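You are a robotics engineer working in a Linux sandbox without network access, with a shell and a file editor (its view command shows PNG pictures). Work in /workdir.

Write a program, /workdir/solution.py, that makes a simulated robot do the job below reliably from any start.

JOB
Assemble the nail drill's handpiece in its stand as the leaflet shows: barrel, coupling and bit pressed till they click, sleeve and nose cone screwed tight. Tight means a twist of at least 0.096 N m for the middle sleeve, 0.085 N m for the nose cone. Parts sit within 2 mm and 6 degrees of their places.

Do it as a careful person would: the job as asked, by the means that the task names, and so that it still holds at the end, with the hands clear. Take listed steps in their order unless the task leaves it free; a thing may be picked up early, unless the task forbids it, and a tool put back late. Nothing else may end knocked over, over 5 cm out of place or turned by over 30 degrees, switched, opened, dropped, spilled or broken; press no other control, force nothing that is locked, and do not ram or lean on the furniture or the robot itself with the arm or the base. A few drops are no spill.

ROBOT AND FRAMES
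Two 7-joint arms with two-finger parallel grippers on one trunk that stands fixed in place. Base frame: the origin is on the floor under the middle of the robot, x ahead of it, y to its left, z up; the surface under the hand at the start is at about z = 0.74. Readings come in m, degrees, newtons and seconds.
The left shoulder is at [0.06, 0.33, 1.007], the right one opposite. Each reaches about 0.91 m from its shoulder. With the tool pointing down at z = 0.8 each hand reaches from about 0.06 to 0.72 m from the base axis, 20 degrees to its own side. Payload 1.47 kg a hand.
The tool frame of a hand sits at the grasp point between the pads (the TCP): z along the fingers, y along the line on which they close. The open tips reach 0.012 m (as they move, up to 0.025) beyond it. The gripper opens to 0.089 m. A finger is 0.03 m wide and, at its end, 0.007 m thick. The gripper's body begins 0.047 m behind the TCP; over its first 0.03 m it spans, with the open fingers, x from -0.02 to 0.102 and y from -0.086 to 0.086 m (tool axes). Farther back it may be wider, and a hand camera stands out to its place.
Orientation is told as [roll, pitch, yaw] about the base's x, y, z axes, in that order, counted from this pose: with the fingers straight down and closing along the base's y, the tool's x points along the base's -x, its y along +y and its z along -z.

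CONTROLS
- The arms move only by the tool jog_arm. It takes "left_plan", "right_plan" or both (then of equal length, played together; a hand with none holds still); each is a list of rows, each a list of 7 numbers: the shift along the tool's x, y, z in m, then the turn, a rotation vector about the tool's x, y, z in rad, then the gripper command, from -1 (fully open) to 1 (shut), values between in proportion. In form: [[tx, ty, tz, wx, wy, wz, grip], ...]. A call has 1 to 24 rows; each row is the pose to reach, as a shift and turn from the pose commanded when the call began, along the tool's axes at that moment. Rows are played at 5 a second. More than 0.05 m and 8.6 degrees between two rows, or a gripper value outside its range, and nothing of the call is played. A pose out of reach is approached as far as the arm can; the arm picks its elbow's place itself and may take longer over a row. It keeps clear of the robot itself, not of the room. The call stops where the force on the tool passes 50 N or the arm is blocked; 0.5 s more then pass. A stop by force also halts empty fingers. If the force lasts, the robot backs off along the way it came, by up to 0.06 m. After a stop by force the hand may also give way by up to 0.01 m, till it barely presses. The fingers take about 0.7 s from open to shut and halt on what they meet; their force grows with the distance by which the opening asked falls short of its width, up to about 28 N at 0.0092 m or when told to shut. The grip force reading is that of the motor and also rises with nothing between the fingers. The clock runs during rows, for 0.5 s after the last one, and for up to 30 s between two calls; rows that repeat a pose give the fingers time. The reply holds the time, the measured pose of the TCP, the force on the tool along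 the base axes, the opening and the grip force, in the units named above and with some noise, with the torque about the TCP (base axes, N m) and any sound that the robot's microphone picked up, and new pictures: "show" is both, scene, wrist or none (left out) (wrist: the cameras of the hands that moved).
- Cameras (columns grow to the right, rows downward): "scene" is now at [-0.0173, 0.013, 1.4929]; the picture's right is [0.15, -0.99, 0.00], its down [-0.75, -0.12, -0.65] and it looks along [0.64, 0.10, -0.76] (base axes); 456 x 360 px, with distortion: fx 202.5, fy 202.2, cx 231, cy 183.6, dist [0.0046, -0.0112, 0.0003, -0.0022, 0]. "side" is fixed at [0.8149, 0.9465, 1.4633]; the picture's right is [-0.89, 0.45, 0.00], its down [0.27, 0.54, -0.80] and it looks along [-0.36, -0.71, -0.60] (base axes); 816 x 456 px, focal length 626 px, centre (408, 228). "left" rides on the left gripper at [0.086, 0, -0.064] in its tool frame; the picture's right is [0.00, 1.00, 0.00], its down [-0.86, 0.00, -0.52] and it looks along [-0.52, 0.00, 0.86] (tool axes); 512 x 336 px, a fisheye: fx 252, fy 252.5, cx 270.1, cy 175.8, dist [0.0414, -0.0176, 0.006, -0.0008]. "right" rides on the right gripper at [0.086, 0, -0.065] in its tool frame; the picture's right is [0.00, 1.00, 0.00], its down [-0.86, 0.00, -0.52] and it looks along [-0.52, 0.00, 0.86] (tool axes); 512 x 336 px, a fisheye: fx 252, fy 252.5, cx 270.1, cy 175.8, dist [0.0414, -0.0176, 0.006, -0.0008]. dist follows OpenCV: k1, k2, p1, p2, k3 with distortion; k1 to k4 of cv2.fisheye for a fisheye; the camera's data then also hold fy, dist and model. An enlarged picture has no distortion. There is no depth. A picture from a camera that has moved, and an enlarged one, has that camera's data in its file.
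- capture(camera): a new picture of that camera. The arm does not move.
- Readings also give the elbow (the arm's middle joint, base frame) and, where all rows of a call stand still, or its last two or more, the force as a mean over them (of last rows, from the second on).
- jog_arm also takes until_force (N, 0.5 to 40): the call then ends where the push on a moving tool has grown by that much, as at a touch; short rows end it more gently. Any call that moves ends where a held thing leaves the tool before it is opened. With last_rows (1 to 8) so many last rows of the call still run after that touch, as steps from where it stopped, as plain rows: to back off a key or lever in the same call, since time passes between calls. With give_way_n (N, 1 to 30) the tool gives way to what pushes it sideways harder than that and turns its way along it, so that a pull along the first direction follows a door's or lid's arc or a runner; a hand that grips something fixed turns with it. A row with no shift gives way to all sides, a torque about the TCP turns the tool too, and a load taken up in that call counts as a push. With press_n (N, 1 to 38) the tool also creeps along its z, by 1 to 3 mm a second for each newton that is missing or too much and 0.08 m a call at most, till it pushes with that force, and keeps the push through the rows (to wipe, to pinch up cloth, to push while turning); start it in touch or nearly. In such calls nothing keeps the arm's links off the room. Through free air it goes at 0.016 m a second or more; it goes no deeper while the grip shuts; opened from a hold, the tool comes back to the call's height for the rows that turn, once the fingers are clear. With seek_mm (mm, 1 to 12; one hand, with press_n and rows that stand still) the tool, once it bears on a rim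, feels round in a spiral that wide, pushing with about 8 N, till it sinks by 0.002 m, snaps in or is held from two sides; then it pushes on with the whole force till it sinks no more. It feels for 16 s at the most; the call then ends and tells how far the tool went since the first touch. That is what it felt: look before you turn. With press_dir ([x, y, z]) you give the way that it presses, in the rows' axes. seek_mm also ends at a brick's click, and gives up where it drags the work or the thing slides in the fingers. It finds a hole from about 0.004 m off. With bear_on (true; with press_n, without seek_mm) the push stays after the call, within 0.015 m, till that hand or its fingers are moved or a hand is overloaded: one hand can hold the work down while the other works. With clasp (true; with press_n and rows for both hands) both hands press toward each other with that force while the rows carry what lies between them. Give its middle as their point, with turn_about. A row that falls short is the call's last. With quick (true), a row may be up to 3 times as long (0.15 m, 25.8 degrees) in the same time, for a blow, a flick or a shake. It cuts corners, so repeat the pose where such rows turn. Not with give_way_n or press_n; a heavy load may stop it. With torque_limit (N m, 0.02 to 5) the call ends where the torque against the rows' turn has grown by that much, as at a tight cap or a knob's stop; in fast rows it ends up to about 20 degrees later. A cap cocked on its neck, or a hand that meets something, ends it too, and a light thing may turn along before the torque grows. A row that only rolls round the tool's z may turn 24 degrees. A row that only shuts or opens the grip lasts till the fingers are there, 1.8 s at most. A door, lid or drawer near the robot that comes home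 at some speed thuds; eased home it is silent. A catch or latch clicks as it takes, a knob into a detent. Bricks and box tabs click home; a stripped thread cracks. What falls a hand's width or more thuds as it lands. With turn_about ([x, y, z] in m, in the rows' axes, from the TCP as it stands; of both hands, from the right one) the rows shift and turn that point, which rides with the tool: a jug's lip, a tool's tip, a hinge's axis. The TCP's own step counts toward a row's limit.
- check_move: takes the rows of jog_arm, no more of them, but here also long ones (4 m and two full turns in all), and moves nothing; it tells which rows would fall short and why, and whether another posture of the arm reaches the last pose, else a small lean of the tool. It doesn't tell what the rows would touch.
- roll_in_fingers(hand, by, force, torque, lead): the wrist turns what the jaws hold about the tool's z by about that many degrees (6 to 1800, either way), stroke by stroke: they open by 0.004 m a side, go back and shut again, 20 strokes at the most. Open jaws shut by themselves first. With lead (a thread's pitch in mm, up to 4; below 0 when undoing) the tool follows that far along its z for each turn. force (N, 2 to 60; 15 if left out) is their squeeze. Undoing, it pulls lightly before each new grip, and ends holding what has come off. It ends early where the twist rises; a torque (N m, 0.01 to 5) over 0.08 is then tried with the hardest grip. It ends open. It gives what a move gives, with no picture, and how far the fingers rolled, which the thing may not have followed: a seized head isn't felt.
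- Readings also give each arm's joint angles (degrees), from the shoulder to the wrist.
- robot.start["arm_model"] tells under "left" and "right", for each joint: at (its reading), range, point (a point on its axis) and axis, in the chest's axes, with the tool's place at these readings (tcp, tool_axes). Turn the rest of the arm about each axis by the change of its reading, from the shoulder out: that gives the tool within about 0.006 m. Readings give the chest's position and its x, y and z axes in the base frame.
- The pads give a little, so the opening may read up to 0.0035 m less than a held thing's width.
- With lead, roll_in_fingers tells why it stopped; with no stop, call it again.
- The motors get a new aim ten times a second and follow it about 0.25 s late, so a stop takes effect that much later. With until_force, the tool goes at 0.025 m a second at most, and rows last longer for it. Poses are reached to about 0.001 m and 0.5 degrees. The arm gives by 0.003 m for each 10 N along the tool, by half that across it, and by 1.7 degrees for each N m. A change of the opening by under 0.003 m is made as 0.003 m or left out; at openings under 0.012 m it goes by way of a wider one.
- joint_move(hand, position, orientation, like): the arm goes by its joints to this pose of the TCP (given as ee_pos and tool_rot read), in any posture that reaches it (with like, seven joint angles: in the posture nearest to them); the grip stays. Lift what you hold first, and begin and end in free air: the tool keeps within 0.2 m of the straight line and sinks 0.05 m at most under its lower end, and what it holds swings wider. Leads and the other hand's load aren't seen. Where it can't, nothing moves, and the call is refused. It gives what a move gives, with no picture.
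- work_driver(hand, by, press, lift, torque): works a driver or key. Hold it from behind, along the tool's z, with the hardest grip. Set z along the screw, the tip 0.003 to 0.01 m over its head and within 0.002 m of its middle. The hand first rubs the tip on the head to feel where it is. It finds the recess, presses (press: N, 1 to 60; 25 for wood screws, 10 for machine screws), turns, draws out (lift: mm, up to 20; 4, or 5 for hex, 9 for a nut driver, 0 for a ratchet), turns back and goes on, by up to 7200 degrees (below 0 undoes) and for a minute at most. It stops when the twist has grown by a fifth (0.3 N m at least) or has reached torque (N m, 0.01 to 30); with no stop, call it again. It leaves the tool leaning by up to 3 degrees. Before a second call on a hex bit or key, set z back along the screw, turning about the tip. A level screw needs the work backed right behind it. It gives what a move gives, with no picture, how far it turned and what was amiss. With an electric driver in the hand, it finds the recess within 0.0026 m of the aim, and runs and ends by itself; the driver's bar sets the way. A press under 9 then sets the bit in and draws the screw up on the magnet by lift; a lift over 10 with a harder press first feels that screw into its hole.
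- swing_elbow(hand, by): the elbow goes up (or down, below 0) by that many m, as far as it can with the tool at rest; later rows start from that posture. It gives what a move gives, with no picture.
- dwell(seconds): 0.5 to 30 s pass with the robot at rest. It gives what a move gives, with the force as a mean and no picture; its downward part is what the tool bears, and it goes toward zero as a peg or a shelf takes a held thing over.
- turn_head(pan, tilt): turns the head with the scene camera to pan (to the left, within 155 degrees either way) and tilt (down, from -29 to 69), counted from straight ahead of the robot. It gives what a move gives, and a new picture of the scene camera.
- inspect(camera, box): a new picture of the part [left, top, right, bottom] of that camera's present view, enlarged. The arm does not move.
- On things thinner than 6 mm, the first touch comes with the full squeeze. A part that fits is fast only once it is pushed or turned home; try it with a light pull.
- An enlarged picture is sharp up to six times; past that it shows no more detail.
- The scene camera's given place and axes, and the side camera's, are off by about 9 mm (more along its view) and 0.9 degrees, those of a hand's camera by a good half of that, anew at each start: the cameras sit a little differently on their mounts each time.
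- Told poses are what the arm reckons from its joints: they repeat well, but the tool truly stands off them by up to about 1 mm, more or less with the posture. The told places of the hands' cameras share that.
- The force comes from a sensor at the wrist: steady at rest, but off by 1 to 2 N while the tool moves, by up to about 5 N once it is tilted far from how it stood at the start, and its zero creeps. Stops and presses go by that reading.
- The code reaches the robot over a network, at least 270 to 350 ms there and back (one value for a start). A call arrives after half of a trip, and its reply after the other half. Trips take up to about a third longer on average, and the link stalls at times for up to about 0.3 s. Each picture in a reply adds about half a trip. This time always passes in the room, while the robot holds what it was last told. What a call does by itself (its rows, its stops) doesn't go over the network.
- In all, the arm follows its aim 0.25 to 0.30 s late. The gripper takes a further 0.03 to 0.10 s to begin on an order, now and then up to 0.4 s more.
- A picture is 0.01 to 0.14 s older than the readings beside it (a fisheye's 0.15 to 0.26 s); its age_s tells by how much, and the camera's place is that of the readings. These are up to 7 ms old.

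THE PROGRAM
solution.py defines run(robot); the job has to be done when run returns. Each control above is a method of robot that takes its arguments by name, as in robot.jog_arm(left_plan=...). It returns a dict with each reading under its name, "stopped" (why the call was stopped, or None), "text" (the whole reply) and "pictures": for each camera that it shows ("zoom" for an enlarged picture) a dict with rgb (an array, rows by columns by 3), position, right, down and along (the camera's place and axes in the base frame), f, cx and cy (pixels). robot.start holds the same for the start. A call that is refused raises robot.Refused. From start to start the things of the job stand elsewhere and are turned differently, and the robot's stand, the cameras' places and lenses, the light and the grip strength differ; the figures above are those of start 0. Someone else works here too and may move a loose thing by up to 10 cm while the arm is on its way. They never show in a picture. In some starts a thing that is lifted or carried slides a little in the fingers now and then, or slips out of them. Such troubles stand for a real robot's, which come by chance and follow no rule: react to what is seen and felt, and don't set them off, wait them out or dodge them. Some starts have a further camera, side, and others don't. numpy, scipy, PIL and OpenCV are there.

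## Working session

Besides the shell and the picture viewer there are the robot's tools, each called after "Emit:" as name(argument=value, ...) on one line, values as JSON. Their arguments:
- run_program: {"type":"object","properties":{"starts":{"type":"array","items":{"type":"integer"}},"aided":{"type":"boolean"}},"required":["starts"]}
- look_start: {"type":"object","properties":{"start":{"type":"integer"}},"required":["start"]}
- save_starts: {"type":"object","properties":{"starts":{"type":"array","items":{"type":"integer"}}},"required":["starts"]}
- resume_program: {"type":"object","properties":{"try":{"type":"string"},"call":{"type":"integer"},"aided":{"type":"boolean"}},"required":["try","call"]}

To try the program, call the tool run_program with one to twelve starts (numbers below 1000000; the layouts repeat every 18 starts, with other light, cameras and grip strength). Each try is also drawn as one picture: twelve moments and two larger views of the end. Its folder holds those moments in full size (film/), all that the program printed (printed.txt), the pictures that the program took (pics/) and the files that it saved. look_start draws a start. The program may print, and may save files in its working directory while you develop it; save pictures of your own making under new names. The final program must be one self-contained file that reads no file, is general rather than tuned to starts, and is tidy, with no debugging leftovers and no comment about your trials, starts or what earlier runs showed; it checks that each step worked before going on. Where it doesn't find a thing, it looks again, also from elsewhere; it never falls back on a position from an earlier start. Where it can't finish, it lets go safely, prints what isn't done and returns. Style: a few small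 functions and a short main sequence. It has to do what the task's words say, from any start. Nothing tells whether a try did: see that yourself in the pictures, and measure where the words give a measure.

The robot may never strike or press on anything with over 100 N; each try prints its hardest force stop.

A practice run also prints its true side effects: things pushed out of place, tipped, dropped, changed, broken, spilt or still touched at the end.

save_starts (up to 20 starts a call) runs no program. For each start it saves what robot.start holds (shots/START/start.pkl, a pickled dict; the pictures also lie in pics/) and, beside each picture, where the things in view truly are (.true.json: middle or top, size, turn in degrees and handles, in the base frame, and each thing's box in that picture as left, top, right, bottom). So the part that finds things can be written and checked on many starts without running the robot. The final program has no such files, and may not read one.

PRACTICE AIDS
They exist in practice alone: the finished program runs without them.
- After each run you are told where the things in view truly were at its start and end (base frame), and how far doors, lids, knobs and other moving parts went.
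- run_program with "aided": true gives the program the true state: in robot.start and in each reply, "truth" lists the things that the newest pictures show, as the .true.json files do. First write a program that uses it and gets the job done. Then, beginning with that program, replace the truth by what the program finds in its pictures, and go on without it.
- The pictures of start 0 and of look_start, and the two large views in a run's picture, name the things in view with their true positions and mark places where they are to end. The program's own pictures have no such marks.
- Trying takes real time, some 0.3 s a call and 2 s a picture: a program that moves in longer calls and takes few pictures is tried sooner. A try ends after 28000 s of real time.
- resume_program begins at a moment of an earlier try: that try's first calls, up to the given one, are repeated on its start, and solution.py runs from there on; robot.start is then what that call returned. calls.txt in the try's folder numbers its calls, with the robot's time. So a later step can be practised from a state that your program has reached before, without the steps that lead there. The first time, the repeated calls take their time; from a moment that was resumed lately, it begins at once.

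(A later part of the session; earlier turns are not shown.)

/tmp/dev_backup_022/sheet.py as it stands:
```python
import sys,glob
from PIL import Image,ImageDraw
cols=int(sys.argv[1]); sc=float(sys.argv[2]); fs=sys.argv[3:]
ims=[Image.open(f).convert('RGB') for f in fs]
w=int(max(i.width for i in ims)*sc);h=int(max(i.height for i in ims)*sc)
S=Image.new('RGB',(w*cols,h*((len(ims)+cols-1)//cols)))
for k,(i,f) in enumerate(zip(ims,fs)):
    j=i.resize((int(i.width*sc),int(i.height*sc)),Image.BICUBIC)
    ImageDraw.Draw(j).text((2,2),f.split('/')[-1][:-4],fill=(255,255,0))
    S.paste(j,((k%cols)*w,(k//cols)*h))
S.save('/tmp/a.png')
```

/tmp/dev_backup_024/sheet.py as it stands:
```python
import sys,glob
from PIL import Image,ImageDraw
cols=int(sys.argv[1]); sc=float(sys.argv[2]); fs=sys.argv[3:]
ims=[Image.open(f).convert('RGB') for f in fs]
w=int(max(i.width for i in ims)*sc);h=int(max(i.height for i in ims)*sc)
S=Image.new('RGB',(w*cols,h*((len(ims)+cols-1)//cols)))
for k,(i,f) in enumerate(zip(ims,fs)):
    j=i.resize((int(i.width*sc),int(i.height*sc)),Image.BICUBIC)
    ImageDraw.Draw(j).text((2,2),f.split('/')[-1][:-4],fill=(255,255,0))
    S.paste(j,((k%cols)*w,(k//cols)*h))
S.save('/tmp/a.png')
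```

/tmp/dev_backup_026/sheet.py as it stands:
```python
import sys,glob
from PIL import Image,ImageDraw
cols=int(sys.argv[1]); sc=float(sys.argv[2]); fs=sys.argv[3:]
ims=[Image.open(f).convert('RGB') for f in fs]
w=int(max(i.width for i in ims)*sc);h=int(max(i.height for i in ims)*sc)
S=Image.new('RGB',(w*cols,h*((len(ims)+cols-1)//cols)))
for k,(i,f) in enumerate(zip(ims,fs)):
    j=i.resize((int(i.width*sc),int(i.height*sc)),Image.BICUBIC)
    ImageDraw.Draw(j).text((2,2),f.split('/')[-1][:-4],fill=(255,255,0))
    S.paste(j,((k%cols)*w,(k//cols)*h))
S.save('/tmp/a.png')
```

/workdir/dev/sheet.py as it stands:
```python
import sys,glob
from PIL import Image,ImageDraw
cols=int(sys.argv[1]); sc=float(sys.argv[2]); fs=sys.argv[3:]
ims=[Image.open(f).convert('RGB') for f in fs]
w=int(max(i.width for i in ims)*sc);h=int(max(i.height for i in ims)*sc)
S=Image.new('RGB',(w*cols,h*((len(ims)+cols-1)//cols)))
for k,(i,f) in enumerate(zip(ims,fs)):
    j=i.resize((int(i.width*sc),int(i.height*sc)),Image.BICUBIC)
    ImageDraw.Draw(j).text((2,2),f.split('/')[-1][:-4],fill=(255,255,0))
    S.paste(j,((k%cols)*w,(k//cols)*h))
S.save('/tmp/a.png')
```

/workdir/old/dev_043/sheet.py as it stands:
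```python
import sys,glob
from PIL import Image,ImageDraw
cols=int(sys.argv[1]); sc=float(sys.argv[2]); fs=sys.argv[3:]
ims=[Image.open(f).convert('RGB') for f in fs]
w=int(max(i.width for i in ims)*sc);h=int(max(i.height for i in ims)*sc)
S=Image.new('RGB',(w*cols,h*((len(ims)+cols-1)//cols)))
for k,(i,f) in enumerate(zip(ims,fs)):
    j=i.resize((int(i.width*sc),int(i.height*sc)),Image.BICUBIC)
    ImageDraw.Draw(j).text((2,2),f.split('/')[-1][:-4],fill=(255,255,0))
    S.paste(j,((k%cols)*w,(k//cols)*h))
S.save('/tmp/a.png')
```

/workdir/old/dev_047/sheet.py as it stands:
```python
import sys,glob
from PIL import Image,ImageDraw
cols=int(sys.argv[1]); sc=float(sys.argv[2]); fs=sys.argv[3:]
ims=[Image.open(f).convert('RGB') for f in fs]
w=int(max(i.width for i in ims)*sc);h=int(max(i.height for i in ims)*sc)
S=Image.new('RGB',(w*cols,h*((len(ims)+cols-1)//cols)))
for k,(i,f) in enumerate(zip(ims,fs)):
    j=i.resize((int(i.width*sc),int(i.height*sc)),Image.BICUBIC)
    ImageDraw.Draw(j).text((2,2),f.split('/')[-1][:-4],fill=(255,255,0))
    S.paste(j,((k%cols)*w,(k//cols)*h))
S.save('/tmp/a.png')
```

```bash
cd /workdir; for s in 170 179 161; do echo == $s; grep -A12 "TROUBLE the fingers missed" runs/047_start$s/out.txt | grep -E "truth|found" | cut -c1-170; done; grep -h -E "found (lock ring|nose cone|bearing)" runs/047_start{170,179,161}/out.txt | cut -c1-140; grep -A22 "TROUBLE the barrel was not" runs/047_start156/out.txt | grep -v "  plan" | cut -c1-150; grep "found barrel" runs/047_start156/out.txt; grep "found coupling" runs/047_start181/out.txt; python3 dev/sheet.py 2 0.55 $(ls runs/047_start156/d_*insert_barrel.jpg | head -2) $(ls runs/047_start156/d_*pick_barrel.jpg | head -2)
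```

```text
== 170
2499    truth lock ring [0.62, -0.13, 0.758] yaw 143.0 tilt 0 [0.749, 0.767]
2516     #491 found lock ring 0.51 alt 0.08 flip 0.51 err 0.8 tilt 179/0 [0.619, -0.13, 0.758] [-0.01, 0.01, -1.0]
== 179
2683    truth nose cone [0.672, -0.095, 0.763] yaw 159.0 tilt 0 [0.749, 0.778]
2711     #535 found nose cone 0.34 alt 0.04 flip 0.10 err 1.2 tilt 0/0 [0.672, -0.095, 0.762] [-0.0, 0.0, 1.0]
== 161
2419    truth bearing [0.711, -0.101, 0.76] yaw -80.0 tilt 1 [0.755, 0.764]
2437     #441 found bearing 0.38 alt 0.09 flip 0.34 err 1.1 tilt 0/1 [0.711, -0.1, 0.761] [-0.01, -0.0, 1.0]
 194     #49 found lock ring 0.40 alt 0.25 flip 0.40 err 0.7 tilt 179/0 [0.59, -0.098, 0.758] [-0.0, 0.0, -1.0]
 292     #57 found nose cone 0.34 alt 0.13 flip 0.13 err 0.4 tilt 0/0 [0.608, -0.043, 0.763] [0.01, -0.01, 1.0]
 706     #97 found bearing 0.44 alt 0.07 flip 0.39 err 1.0 tilt 1/0 [0.692, -0.049, 0.759] [0.02, -0.01, 1.0]
2516     #491 found lock ring 0.51 alt 0.08 flip 0.51 err 0.8 tilt 179/0 [0.619, -0.13, 0.758] [-0.01, 0.01, -1.0]
 222     #58 found lock ring 0.46 alt 0.26 flip 0.46 err 1.6 tilt 0/0 [0.577, -0.028, 0.757] [-0.0, 0.01, 1.0]
 306     #62 found nose cone 0.33 alt 0.11 flip 0.11 err 1.4 tilt 3/0 [0.582, -0.076, 0.762] [-0.03, 0.05, 1.0]
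 793     #107 found bearing 0.41 alt 0.09 flip 0.35 err 1.5 tilt 1/0 [0.711, -0.101, 0.759] [0.02, -0.01, 1.0]
2711     #535 found nose cone 0.34 alt 0.04 flip 0.10 err 1.2 tilt 0/0 [0.672, -0.095, 0.762] [-0.0, 0.0, 1.0]
 227     #55 found lock ring 0.53 alt 0.26 flip 0.53 err 1.7 tilt 179/0 [0.578, -0.027, 0.76] [-0.0, 0.0, -1.0]
 305     #59 found nose cone 0.42 alt 0.16 flip 0.11 err 2.1 tilt 0/0 [0.582, -0.074, 0.765] [-0.0, -0.01, 1.0]
 888     #122 found bearing 0.43 alt 0.07 flip 0.35 err 1.0 tilt 0/0 [0.711, -0.101, 0.761] [-0.0, -0.0, 1.0]
2437     #441 found bearing 0.38 alt 0.09 flip 0.34 err 1.1 tilt 0/1 [0.711, -0.1, 0.761] [-0.01, -0.0, 1.0]
 951 TROUBLE the barrel was not made out in the fingers
 951    truth barrel [0.684, -0.055, 0.864] yaw 68.0 tilt 1 [0.834, 0.894]
 986   #160 jog_arm stopped in row 22 (left hand): the force on the tool changed by as much as was asked; the commanded pose now lies on the row's lin
 986   put down [0.579, -0.7378, 0.672] [-0.2, 0.1, 1.0]
1010   examine right [0.4424, -0.0102, 0.7558] barrel 0.5716
1020     #169 found barrel 0.44 alt 0.19 flip 0.20 err 1.1 tilt 90/90 [0.455, -0.037, 0.754] [0.33, -0.94, -0.0]
1024   grasp left 0.035 [[-0.019, -0.94, -0.342], [0.0, 0.018, 0.05]] direct
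1041   last look 0.5604 [0.4696, -0.1077, 0.1923] 0.4339
1046   at grasp [0.2512, -0.7007, 0.0305] [-0.2, 0.2, 0.1]
1048   closed 0.0257 27.2 [-0.2, 0.7, 0.9]
1055   lifted 0.0257 [-0.7, 0.1, 0.2]
1058   !refused a part slipped out of the fingers
1058 TROUBLE a part slipped out of the fingers
1058    truth barrel [0.455, -0.037, 0.818] yaw 20.0 tilt 90 [0.8, 0.836]
1064   calib left 0 70 [0.6833, -0.0518, 0.7528] 0.4783
1069   calib left 90 45 [0.6863, -0.0678, 0.7415] 0.664
1076   calib left 20 42 [0.69, -0.0553, 0.7374] 0.7029
1084   calib left 60 28 [0.685, -0.0554, 0.7484] 0.7494
1093   calib left 0 21 [0.6851, -0.0532, 0.7505] 0.7163
1106   calib right 0 70 [0.6843, -0.052, 0.7532] 0.4848
1110   calib right 90 45 [0.6831, -0.0512, 0.7513] 0.6226
 357     #73 found barrel 0.48 alt 0.20 flip 0.25 err 1.5 tilt 90/90 [0.587, 0.157, 0.763] [0.98, -0.18, -0.0]
1020     #169 found barrel 0.44 alt 0.19 flip 0.20 err 1.1 tilt 90/90 [0.455, -0.037, 0.754] [0.33, -0.94, -0.0]
1178     #222 found barrel 0.55 alt 0.12 flip 0.30 err 1.1 tilt 89/90 [0.437, -0.137, 0.754] [-0.28, 0.96, 0.0]
 214     #54 found coupling 0.33 alt 0.13 flip 0.33 err 2.3 tilt 90/90 [0.732, 0.012, 0.745] [-0.57, 0.82, -0.01]
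1488     #304 found coupling 0.62 alt 0.12 flip 0.49 err 1.2 tilt 90/90 [0.443, 0.008, 0.746] [-0.86, -0.51, -0.02]
```

View /tmp/a.png

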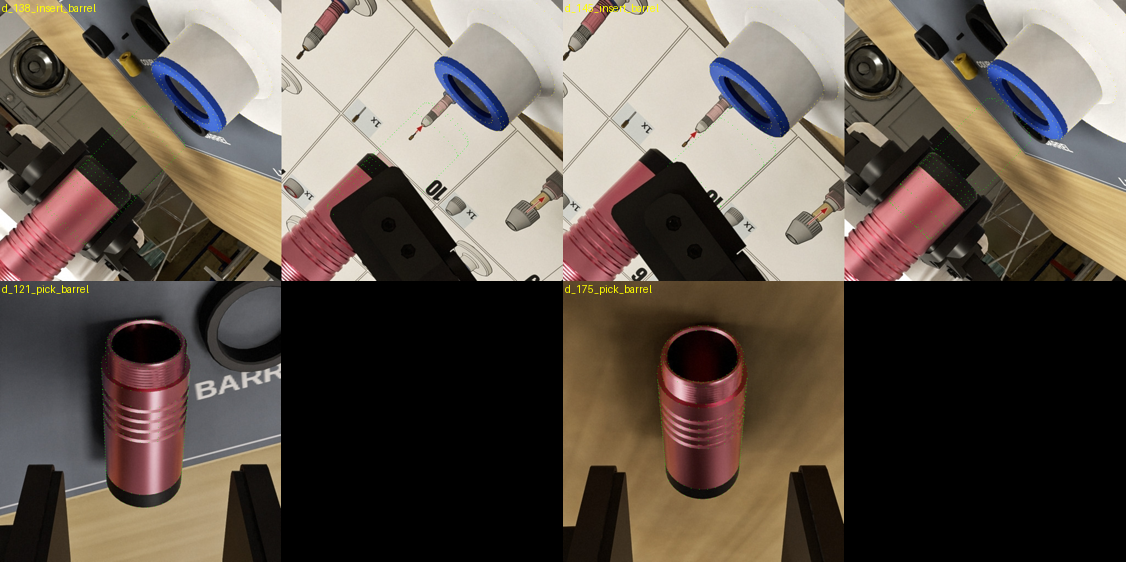

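```bash
cd /workdir && python3 final.py && python3 -c "import solution" && wc solution.py && grep -nE "say\(|TAG|NOTE|DEBUG|tell_|checkpoint|open\(|truth|imwrite" solution.py | head
```

```text
unbound set()
never used set()
attributes never read set()
1648 lines; longest [130, 130, 130, 130, 130]
 1648 11796 90282 solution.py
```

```bash
cd /workdir && cp solution.py old/final_2.py && sed -n 1,420p solution.py
```

```text
"""Assembles the nail drill's handpiece in its stand.

The head's camera reads the layout of the table, and the hands' cameras, calibrated on the stand, find each part by
its outline and colours. In the leaflet's order, one hand takes a part and holds it over the stack while the other
hand's camera measures how it hangs. It is lowered by feel, pressed till it clicks or screwed tight where it needs
that, and its height is checked before the next part is fetched. The main sequence is run(), at the end of the file.
"""
import contextlib
import itertools
import operator
import re

import cv2
import numpy as np
from scipy.ndimage import binary_fill_holes
from scipy.optimize import least_squares
from scipy.spatial.distance import cdist
from scipy.spatial.transform import Rotation

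MM = 0.001
UP = np.array([0.0, 0.0, 1.0])
TOOL_DOWN = np.diag([-1.0, 1.0, -1.0])
RANDOM = np.random.default_rng(0)
norm, first, last = np.linalg.norm, operator.itemgetter(0), operator.itemgetter(-1)


class Trouble(Exception):
    """A step did not work out."""


class Refusal(Trouble):
    """The robot did not carry a call out."""


class Missing(Trouble):
    """A part is nowhere to be seen."""


# ---------------------------------------------------------------- geometry

def unit(v):
    return np.asarray(v, float) / norm(v, axis=-1, keepdims=True)


def heading(azimuth, elevation=0.0):
    a, e = np.radians(azimuth), np.radians(elevation)
    return np.array([np.cos(a) * np.cos(e), np.sin(a) * np.cos(e), np.sin(e)])


def angle(a, b):
    return np.degrees(np.arccos(np.clip(unit(a) @ unit(b), -1, 1)))


def pose(place=(0, 0, 0), axes=np.eye(3)):
    matrix = np.eye(4)
    matrix[:3, :3], matrix[:3, 3] = axes, place
    return matrix


def turn(axis, degrees):
    return pose(axes=Rotation.from_rotvec(np.radians(degrees) * unit(axis)).as_matrix())


def twist(six):
    """The pose for a shift and a rotation vector."""
    return pose(six[:3], Rotation.from_rotvec(six[3:6]).as_matrix())


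def along(place, axis, toward=(0.8, 0.6, 0.01)):
    """The pose at a place whose z is the axis and whose x points as nearly as it can toward a direction."""
    y = unit(np.cross(axis, toward))
    return pose(place, np.column_stack([np.cross(y, unit(axis)), y, unit(axis)]))


def inverse(matrix):
    return np.linalg.inv(matrix)


def apply(matrix, points):
    """Points moved by one pose or by each of several."""
    points = np.asarray(points, float)
    shift = matrix[..., :3, 3]
    return points @ np.swapaxes(matrix[..., :3, :3], -1, -2) + (shift[..., None, :] if points.ndim > 1 else shift)


def grid(*ranges):
    return np.array(list(itertools.product(*ranges)), float)


def rings(section, count):
    """Points all round the z axis for each (radius, height)."""
    turns = np.linspace(0, 2 * np.pi, count, endpoint=False)
    return np.array([(r * np.cos(a), r * np.sin(a), z) for r, z in section for a in turns])


def rim(half, margin=0.0, count=12):
    """Points all round a rectangle."""
    corners = np.array([(-1, -1, 0), (1, -1, 0), (1, 1, 0), (-1, 1, 0)]) * (half + margin)
    return np.concatenate([np.linspace(a, b, count, endpoint=False) for a, b in zip(corners, np.roll(corners, -1, 0))])


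# ---------------------------------------------------------------- solids and clearance

class Solid:
    """A box (three half sizes) or a cylinder (radius, half length) that the hands keep off."""

    def __init__(self, where, *half):
        self.where, self.into, self.half = where, inverse(where), half

    def distance(self, points):
        x, y, z = np.moveaxis(apply(self.into, points), -1, 0)
        spans = (np.hypot(x, y), abs(z)) if len(self.half) == 2 else (abs(x), abs(y), abs(z))
        return np.max([span - half for span, half in zip(spans, self.half)], 0)

    def corners(self, margin):
        half = np.add(self.half, margin)
        return apply(self.where, grid(*np.outer(half, [-1, 1])) if len(half) == 3 else rings([half, half * [1, -1]], 16))


def clearance(solids, points, radii):
    """For each set of balls, its least distance from the solids."""
    least = np.full(len(points), 1.0)
    for solid in solids:
        least = np.minimum(least, (solid.distance(points) - radii).min(1))
    return least


def fingertip(opening):
    """How far the tips reach beyond the TCP: the fingers swing on 55 mm links."""
    return np.sqrt(0.055 ** 2 - (opening / 2 - 0.0089) ** 2) - 0.030


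def finger_balls(opening):
    """Balls (x, y, z, radius) in the tool frame that fill the two fingers."""
    pad = [(x, 3.5) for x in (-11.3, -5.5, 0, 5.5, 11.3)] + [(x, z) for x in (-11.5, 0, 11.5) for z in (9, 15, 22, 30)]
    balls = [(x, 3.5, back, 3.5) for x, back in pad] + [(x, 9, back, 4) for x in (-4, 4) for back in (13, 20, 28)]
    balls += [(0, 13, 44, 13), (0, 29, 56, 12), (0, 38, 68, 12)]
    return np.array([(x * MM, side * (opening / 2 + y * MM), fingertip(opening) - back * MM, r * MM)
                     for x, y, back, r in balls for side in (-1, 1)])


HAND_BALLS = MM * np.array(
    [(0, y, -72, 28) for y in (-28, 0, 28)] + [(0, y, -108, 37) for y in (-17, 17)]
    + [(0, 0, z, 46) for z in (-150, -195, -240)] + [(0, y, -150, 15) for y in (-52, 52)]
    + [(88, 0, -70, 27), (55, 0, -92, 17), (52, 0, -112, 15), (-42, 0, -90, 19), (-42, 0, -108, 19)])


def hand_solids(tool, opening):
    """What a hand hides from a camera, and the room that it takes."""
    tip = fingertip(opening)
    solids = [Solid(tool @ pose([0, 0, -0.16]), 0.035, 0.048, 0.113), Solid(tool @ pose([0.088, 0, -0.088]), 0.018, 0.018, 0.018)]
    for side in (-1, 1):
        for out, back, half in ((3.5, 19, (15, 3.5, 19)), (9.5, 27, (8, 3.5, 19)), (20, 57, (13, 20, 18))):
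            solids.append(Solid(tool @ pose([0, side * (opening / 2 + out * MM), tip - back * MM]), *np.multiply(half, MM)))
    return solids


# ---------------------------------------------------------------- arms

class Chain:
    """The kinematics of one arm, for many postures at once."""

    EASY = np.radians([0, 20, 0, 95, 0, 60, 0])
    STRAIN = np.array([0.3, 0.3, 0.6, 0.6, 0.3, 0.2, 0.12])
    LEAST_BEND = np.radians(25)  # of the elbow

    def __init__(self, model, chest):
        self.zero, self.limits = np.radians(model["at"]), np.radians(model["range"])
        self.points, self.axes = apply(chest, model["point"]), unit(model["axis"]) @ chest[:3, :3].T
        self.tool = chest @ pose(model["tcp"], Rotation.from_matrix(np.transpose(model["tool_axes"])).as_matrix())

    def forward(self, joints):
        """The tool's poses, and a point on each joint's axis with its direction."""
        link, points, axes = np.tile(np.eye(4), (len(joints), 1, 1)), [], []
        for point, axis, turned in zip(self.points, self.axes, (joints - self.zero).T):
            points.append(apply(link, point))
            axes.append(link[:, :3, :3] @ axis)
            step = np.tile(np.eye(4), (len(joints), 1, 1))
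            step[:, :3, :3] = Rotation.from_rotvec(turned[:, None] * axis).as_matrix()
            step[:, :3, 3] = point - step[:, :3, :3] @ point
            link = link @ step
        return link @ self.tool, np.stack(points, 1), np.stack(axes, 1)

    def solve(self, goals, joints, steps=25):
        """Postures near the given ones that reach the goals, and whether they do."""
        low, high = self.limits[:, 0] + 0.17, self.limits[:, 1] - 0.17
        low[3] = self.LEAST_BEND
        for step in range(steps):
            tool, points, axes = self.forward(joints)
            spin = Rotation.from_matrix(goals[:, :3, :3] @ tool[:, :3, :3].transpose(0, 2, 1)).as_rotvec()
            error = np.hstack([goals[:, :3, 3] - tool[:, :3, 3], 0.3 * spin])
            rates = np.concatenate([np.cross(axes, tool[:, None, :3, 3] - points), 0.3 * axes], 2)
            if step == 0:
                joints = joints + np.outer((spin * axes[:, 6]).sum(1), np.eye(7)[6])
                continue
            change = (rates @ np.linalg.solve(rates.transpose(0, 2, 1) @ rates + 3e-4 * np.eye(6), error[..., None]))[..., 0]
            joints = joints + change / np.maximum(1, 2.5 * abs(change).max(1, keepdims=True))
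            joints[:, 6] = (joints[:, 6] + np.pi) % (2 * np.pi) - np.pi
            joints[:, :6] = np.clip(joints[:, :6], low[:6], high[:6])
        return joints, (norm(error, axis=1) < 0.5 * MM) & (abs(joints[:, 6]) < high[6])

    def balls(self, joints):
        """Middles and radii of balls that fill the wrist and the forearm."""
        _, points, axes = self.forward(joints)
        wrist, elbow = points[:, 5], points[:, 3]
        forearm = axes[:, 4] * ((elbow - wrist) * axes[:, 4]).sum(1, keepdims=True)
        middles = [wrist + share * forearm for share in (0, 0.2, 0.4, 0.6, 0.8)] + [(wrist + points[:, 6]) / 2, elbow]
        return np.stack(middles, 1), np.array([0.068, 0.068, 0.06, 0.055, 0.055, 0.055, 0.075])

    def postures(self, goals, solids):
        """The easiest posture for each goal and its strain, which is infinite where there is none."""
        reach = goals[:, :3, 3] - 0.25 * goals[:, :3, 2] - self.points[0]
        seeds = np.radians([[0, 20, 0, 95, 0, 60, 0], [-25, 25, 25, 95, 90, 50, 0], [25, 25, -25, 95, -90, 50, 0],
                            [25, 25, -25, 95, 90, 50, 0], [-25, 25, 25, 95, -90, 50, 0]])
        joints = np.tile(seeds, (len(goals), 1))
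        joints[:, 0] += np.repeat(np.arctan2(reach[:, 1], reach[:, 0]) * self.axes[0, 2], len(seeds))
        joints, reached = self.solve(np.repeat(goals, len(seeds), 0), joints)
        middles, radii = self.balls(joints)
        droop = np.maximum(0, 1.05 - middles[:, -1, 2])
        strain = (joints - self.EASY) ** 2 @ self.STRAIN + 8 * np.maximum(0, 0.75 - joints[:, 3]) + 30 * droop
        strain[~reached | (clearance(solids, middles, radii) < 0.02) | (droop > 0.1)] = np.inf
        best = np.arange(len(goals)) * len(seeds) + strain.reshape(len(goals), -1).argmin(1)
        return joints[best], strain[best]


class Rig:
    """The robot with its latest readings."""

    def __init__(self, robot):
        self.robot, self.readings, self.clicks = robot, dict(robot.start), 0
        self.left, self.right = Arm(self, "left", 1), Arm(self, "right", -1)
        self.left.other, self.right.other = self.right, self.left
        self.arms = [self.left, self.right]

    def call(self, control, **arguments):
        try:
            reply = getattr(self.robot, control)(**arguments)
        except self.robot.Refused as refusal:
            raise Refusal(f"{control} was refused: {refusal}") from refusal
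        self.readings.update(reply)
        self.clicks += bool(re.search("heard.*(snap|click)", reply["text"]))
        if any(arm.held is not None and arm.opening < 1.2 * MM for arm in self.arms):
            raise Trouble("a part slipped out of the fingers")
        return reply


class Arm:
    OPEN = 0.0888
    GIVE = 0.8 * MM * UP  # about how far the arm yields to each newton with which it pushes down
    CAMERA = pose([0.086, 0, -0.0645], np.transpose([[0, 1, 0], [-0.8565, 0, -0.5161], [-0.5161, 0, 0.8565]]))

    def __init__(self, rig, name, side):
        start = rig.readings
        self.rig, self.name, self.side, self.other = rig, name, side, None
        self.chain = Chain(start["arm_model"][name], pose(start["chest position"], np.transpose(start["chest axes"])))
        self.lens = start["pictures"][name]
        self.mount_error, self.white = np.eye(4), np.ones(3)
        self.asked, self.rest = self.OPEN, pose([0.33, side * 0.42, 1.0], TOOL_DOWN)
        self.held, self.load, self.source, self.unloaded = None, np.zeros((0, 4)), None, 0.0

    def reading(self, key):
        return np.array(self.rig.readings[f"{self.name}_{key}"], float)

    @property
    def tool(self):
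        axes = Rotation.from_euler("xyz", self.reading("tool_rot"), degrees=True).as_matrix() @ TOOL_DOWN
        return pose(self.reading("ee_pos"), axes)

    @property
    def joints(self):
        return np.radians(self.reading("joint angles"))

    @property
    def opening(self):
        return float(self.reading("width"))

    @property
    def push(self):
        """How much harder the tool pushes down than when it was last tared."""
        return self.reading("contact_force")[2] - self.unloaded

    def tare(self):
        self.unloaded += self.push

    def solids(self):
        middles, radii = self.chain.balls(self.joints[None])
        return hand_solids(self.tool, self.opening) + [Solid(pose(m), r, r) for m, r in zip(middles[0], radii)]

    def room(self, tools, solids):
        """How far the hand, with what it holds, stays from the solids at each of the tool poses."""
        balls = np.vstack([finger_balls(self.opening), HAND_BALLS, self.load])
        return clearance(solids, apply(tools, balls[:, :3]), balls[:, 3])

    def jog(self, *goals, opening=None, pace=0.035, hold=0, **options):
        """Moves the tool in straight lines through the goals; hold repeats the last one."""
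        self.asked = self.asked if opening is None else opening
        grip = float(np.clip(1 - 2 * self.asked / self.OPEN, -1, 1))
        path = [self.tool]
        for goal in goals or path[:1]:
            way = inverse(path[-1]) @ goal
            whole = np.r_[way[:3, 3], Rotation.from_matrix(way[:3, :3]).as_rotvec()]
            count = int(max(1, np.ceil(norm(whole[:3]) / pace), np.ceil(norm(whole[3:]) / 0.12)))
            path += [path[-1] @ twist(whole * step / count) for step in range(1, count + 1)]
        path += path[-1:] * hold
        for done in range(1, len(path), 24):
            ways = inverse(self.tool) @ np.array(path[done:done + 24])
            rows = np.column_stack([ways[:, :3, 3], Rotation.from_matrix(ways[:, :3, :3]).as_rotvec(), [grip] * len(ways)])
            reply = self.rig.call("jog_arm", **{f"{self.name}_plan": rows.tolist()}, **options)
            if reply["stopped"]:
                break
        return reply

    def shifted(self, shift):
        return pose(shift) @ self.tool

    def swing(self, joints):
        """Goes to a posture along the straight line between the joint angles, in shorter steps where one is refused."""
        stride, steps = 0.9, np.inf
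        while steps > 1:
            steps = max(1, np.ceil((abs(joints - self.joints) * [1, 1, 1, 1, 0.7, 0.7, 0.2]).max() / stride))
            before, posture = self.joints, self.joints + (joints - self.joints) / steps
            tool = self.chain.forward(posture[None])[0][0]
            orientation = Rotation.from_matrix(tool[:3, :3] @ TOOL_DOWN).as_euler("xyz", degrees=True)
            try:
                self.rig.call("joint_move", hand=self.name, position=tool[:3, 3].tolist(),
                              orientation=orientation.tolist(), like=np.degrees(posture).tolist())
            except Refusal:
                stride, steps = stride / 2, np.inf
                if stride > 0.1:
                    continue
            if steps > 1 and norm(joints - self.joints) > norm(joints - before) - 0.02:
                raise Trouble(f"the {self.name} arm does not get on")

    def travel(self, goal, joints, solids):
        """Goes to a pose in free air, lifting and drawing back as far as the way needs; tells whether there was a way."""
        ends = np.array([self.tool, goal])
        for up, back in ((0, 0), (0.04, 0), (0.09, 0.02), (0.04, 0.05), (0.15, 0.06),
                         (0.09, 0.1), (0.22, 0.1), (0.15, 0.17), (0.26, 0.25)):
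            raised = ends.copy()
            raised[:, 2, 3] = np.maximum(ends[:, 2, 3], ends[:, 2, 3].min() + up)
            raised[:, 0, 3] -= np.clip(ends[:, 0, 3] - 0.4, 0, back)
            postures, reached = self.chain.solve(raised, np.array([self.joints, joints]))
            path = np.linspace(*postures, 30)
            rises = np.concatenate([np.linspace(end, top, 8) for end, top in zip(ends, raised)])
            if (reached.all() and self.room(self.chain.forward(path)[0], solids).min() > 0.02
                    and clearance(solids, *self.chain.balls(path)).min() > 0.015
                    and self.room(rises, solids).min() > min(0.008, self.room(ends, solids).min() - MM)):
                break
        else:
            return False
        if norm(raised[0] - ends[0]) > MM:
            self.jog(raised[0])
        self.swing(postures[1])
        if norm(raised[1] - ends[1]) > MM:
            self.jog(goal)
        return True

    def withdraw(self, solids):
        """Takes a hand that is close to something a little way toward more room."""
        if self.room(self.tool[None], solids)[0] < 0.07:
            ways = [np.linspace(self.tool, self.shifted(0.04 * unit(way)), 9)[1:] for way in grid(*[(-1, 0, 1)] * 3) if way.any()]
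            self.jog(max(ways, key=lambda way: self.room(way, solids).min() + self.room(way, solids).mean())[-1], pace=0.01)

    def reach(self, goals, solids, costs=0.0, room=0.025):
        """Goes to the easiest of several poses, by way of the resting place if need be, and tells which one it was."""
        goals, solids = np.array(goals), solids + self.other.solids()
        joints, strain = self.chain.postures(goals, solids)
        strain = strain + costs + 0.1 * abs(joints - self.joints).max(1)
        strain[self.room(goals, solids) < room] = np.inf
        easiest = np.argsort(strain)[:min(8, np.isfinite(strain).sum())]
        for detour in (False, True, True) if len(easiest) else ():
            if detour:
                self.withdraw(solids)
                self.travel(self.rest, self.chain.postures(self.rest[None], solids)[0][0], solids)
            for best in easiest:
                if self.travel(goals[best], joints[best], solids):
                    return best
        raise Trouble(f"the {self.name} hand cannot get there")

    def looks(self, target, direction, distance, rolls=range(0, 360, 45)):
        """Tool poses from which the camera, standing off in a direction, sees the target clear of the fingers."""
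        camera = along(target + distance * direction, -direction, -UP) @ turn(UP, -90)
        return [camera @ turn(UP, roll) @ turn([1, 0, 0], -8) @ inverse(self.CAMERA) for roll in rolls]

    def sees(self, target):
        """Whether the camera looks at a point from nearby and from the side."""
        camera = self.tool @ self.CAMERA
        sight = target - camera[:3, 3]
        return norm(sight) < 0.26 and angle(sight, camera[:3, 2]) < 25 and abs(unit(sight)[2]) < 0.45

    def picture(self, target, size):
        """An enlarged picture, some size across, of a point."""
        x, y, z = apply(inverse(self.tool @ self.mount_error @ self.CAMERA), target)
        off = np.arctan2(np.hypot(x, y), z)
        off *= 1 + np.polyval([*self.lens["dist"][::-1], 0], off ** 2)
        middle = [self.lens["cx"], self.lens["cy"]] + self.lens["f"] * off * unit([x, y])
        half = np.clip(self.lens["f"] * np.arctan(size / 2 / norm([x, y, z])), 43, 165)
        middle = np.clip(middle, half, np.subtract(self.lens["rgb"].shape[1::-1], half))
        box = np.r_[middle - half, middle + half].round().astype(int).tolist()
        shot = self.rig.call("inspect", camera=self.name, box=box)["pictures"]["zoom"]
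        return View(shot, self.tool @ self.mount_error @ inverse(self.tool), self.white)


# ---------------------------------------------------------------- pictures

class View:
    """An undistorted picture, the pose of the camera that took it, and the colour in which that sees white.
    Edges in the ignored pixels are no evidence of anything."""

    def __init__(self, shot, correction=np.eye(4), white=1.0):
        axes = Rotation.from_matrix(np.column_stack([shot["right"], shot["down"], shot["along"]])).as_matrix()
        self.camera = correction @ pose(shot["position"], axes)
        self.rgb, self.white = np.asarray(shot["rgb"], np.float32), white
        self.focal, self.centre = shot["f"], np.array([shot["cx"], shot["cy"]]) - 0.5
        self.ignored, self.blurred = np.zeros(self.rgb.shape[:2], bool), {}

    @property
    def eye(self):
        return self.camera[:3, 3]
```

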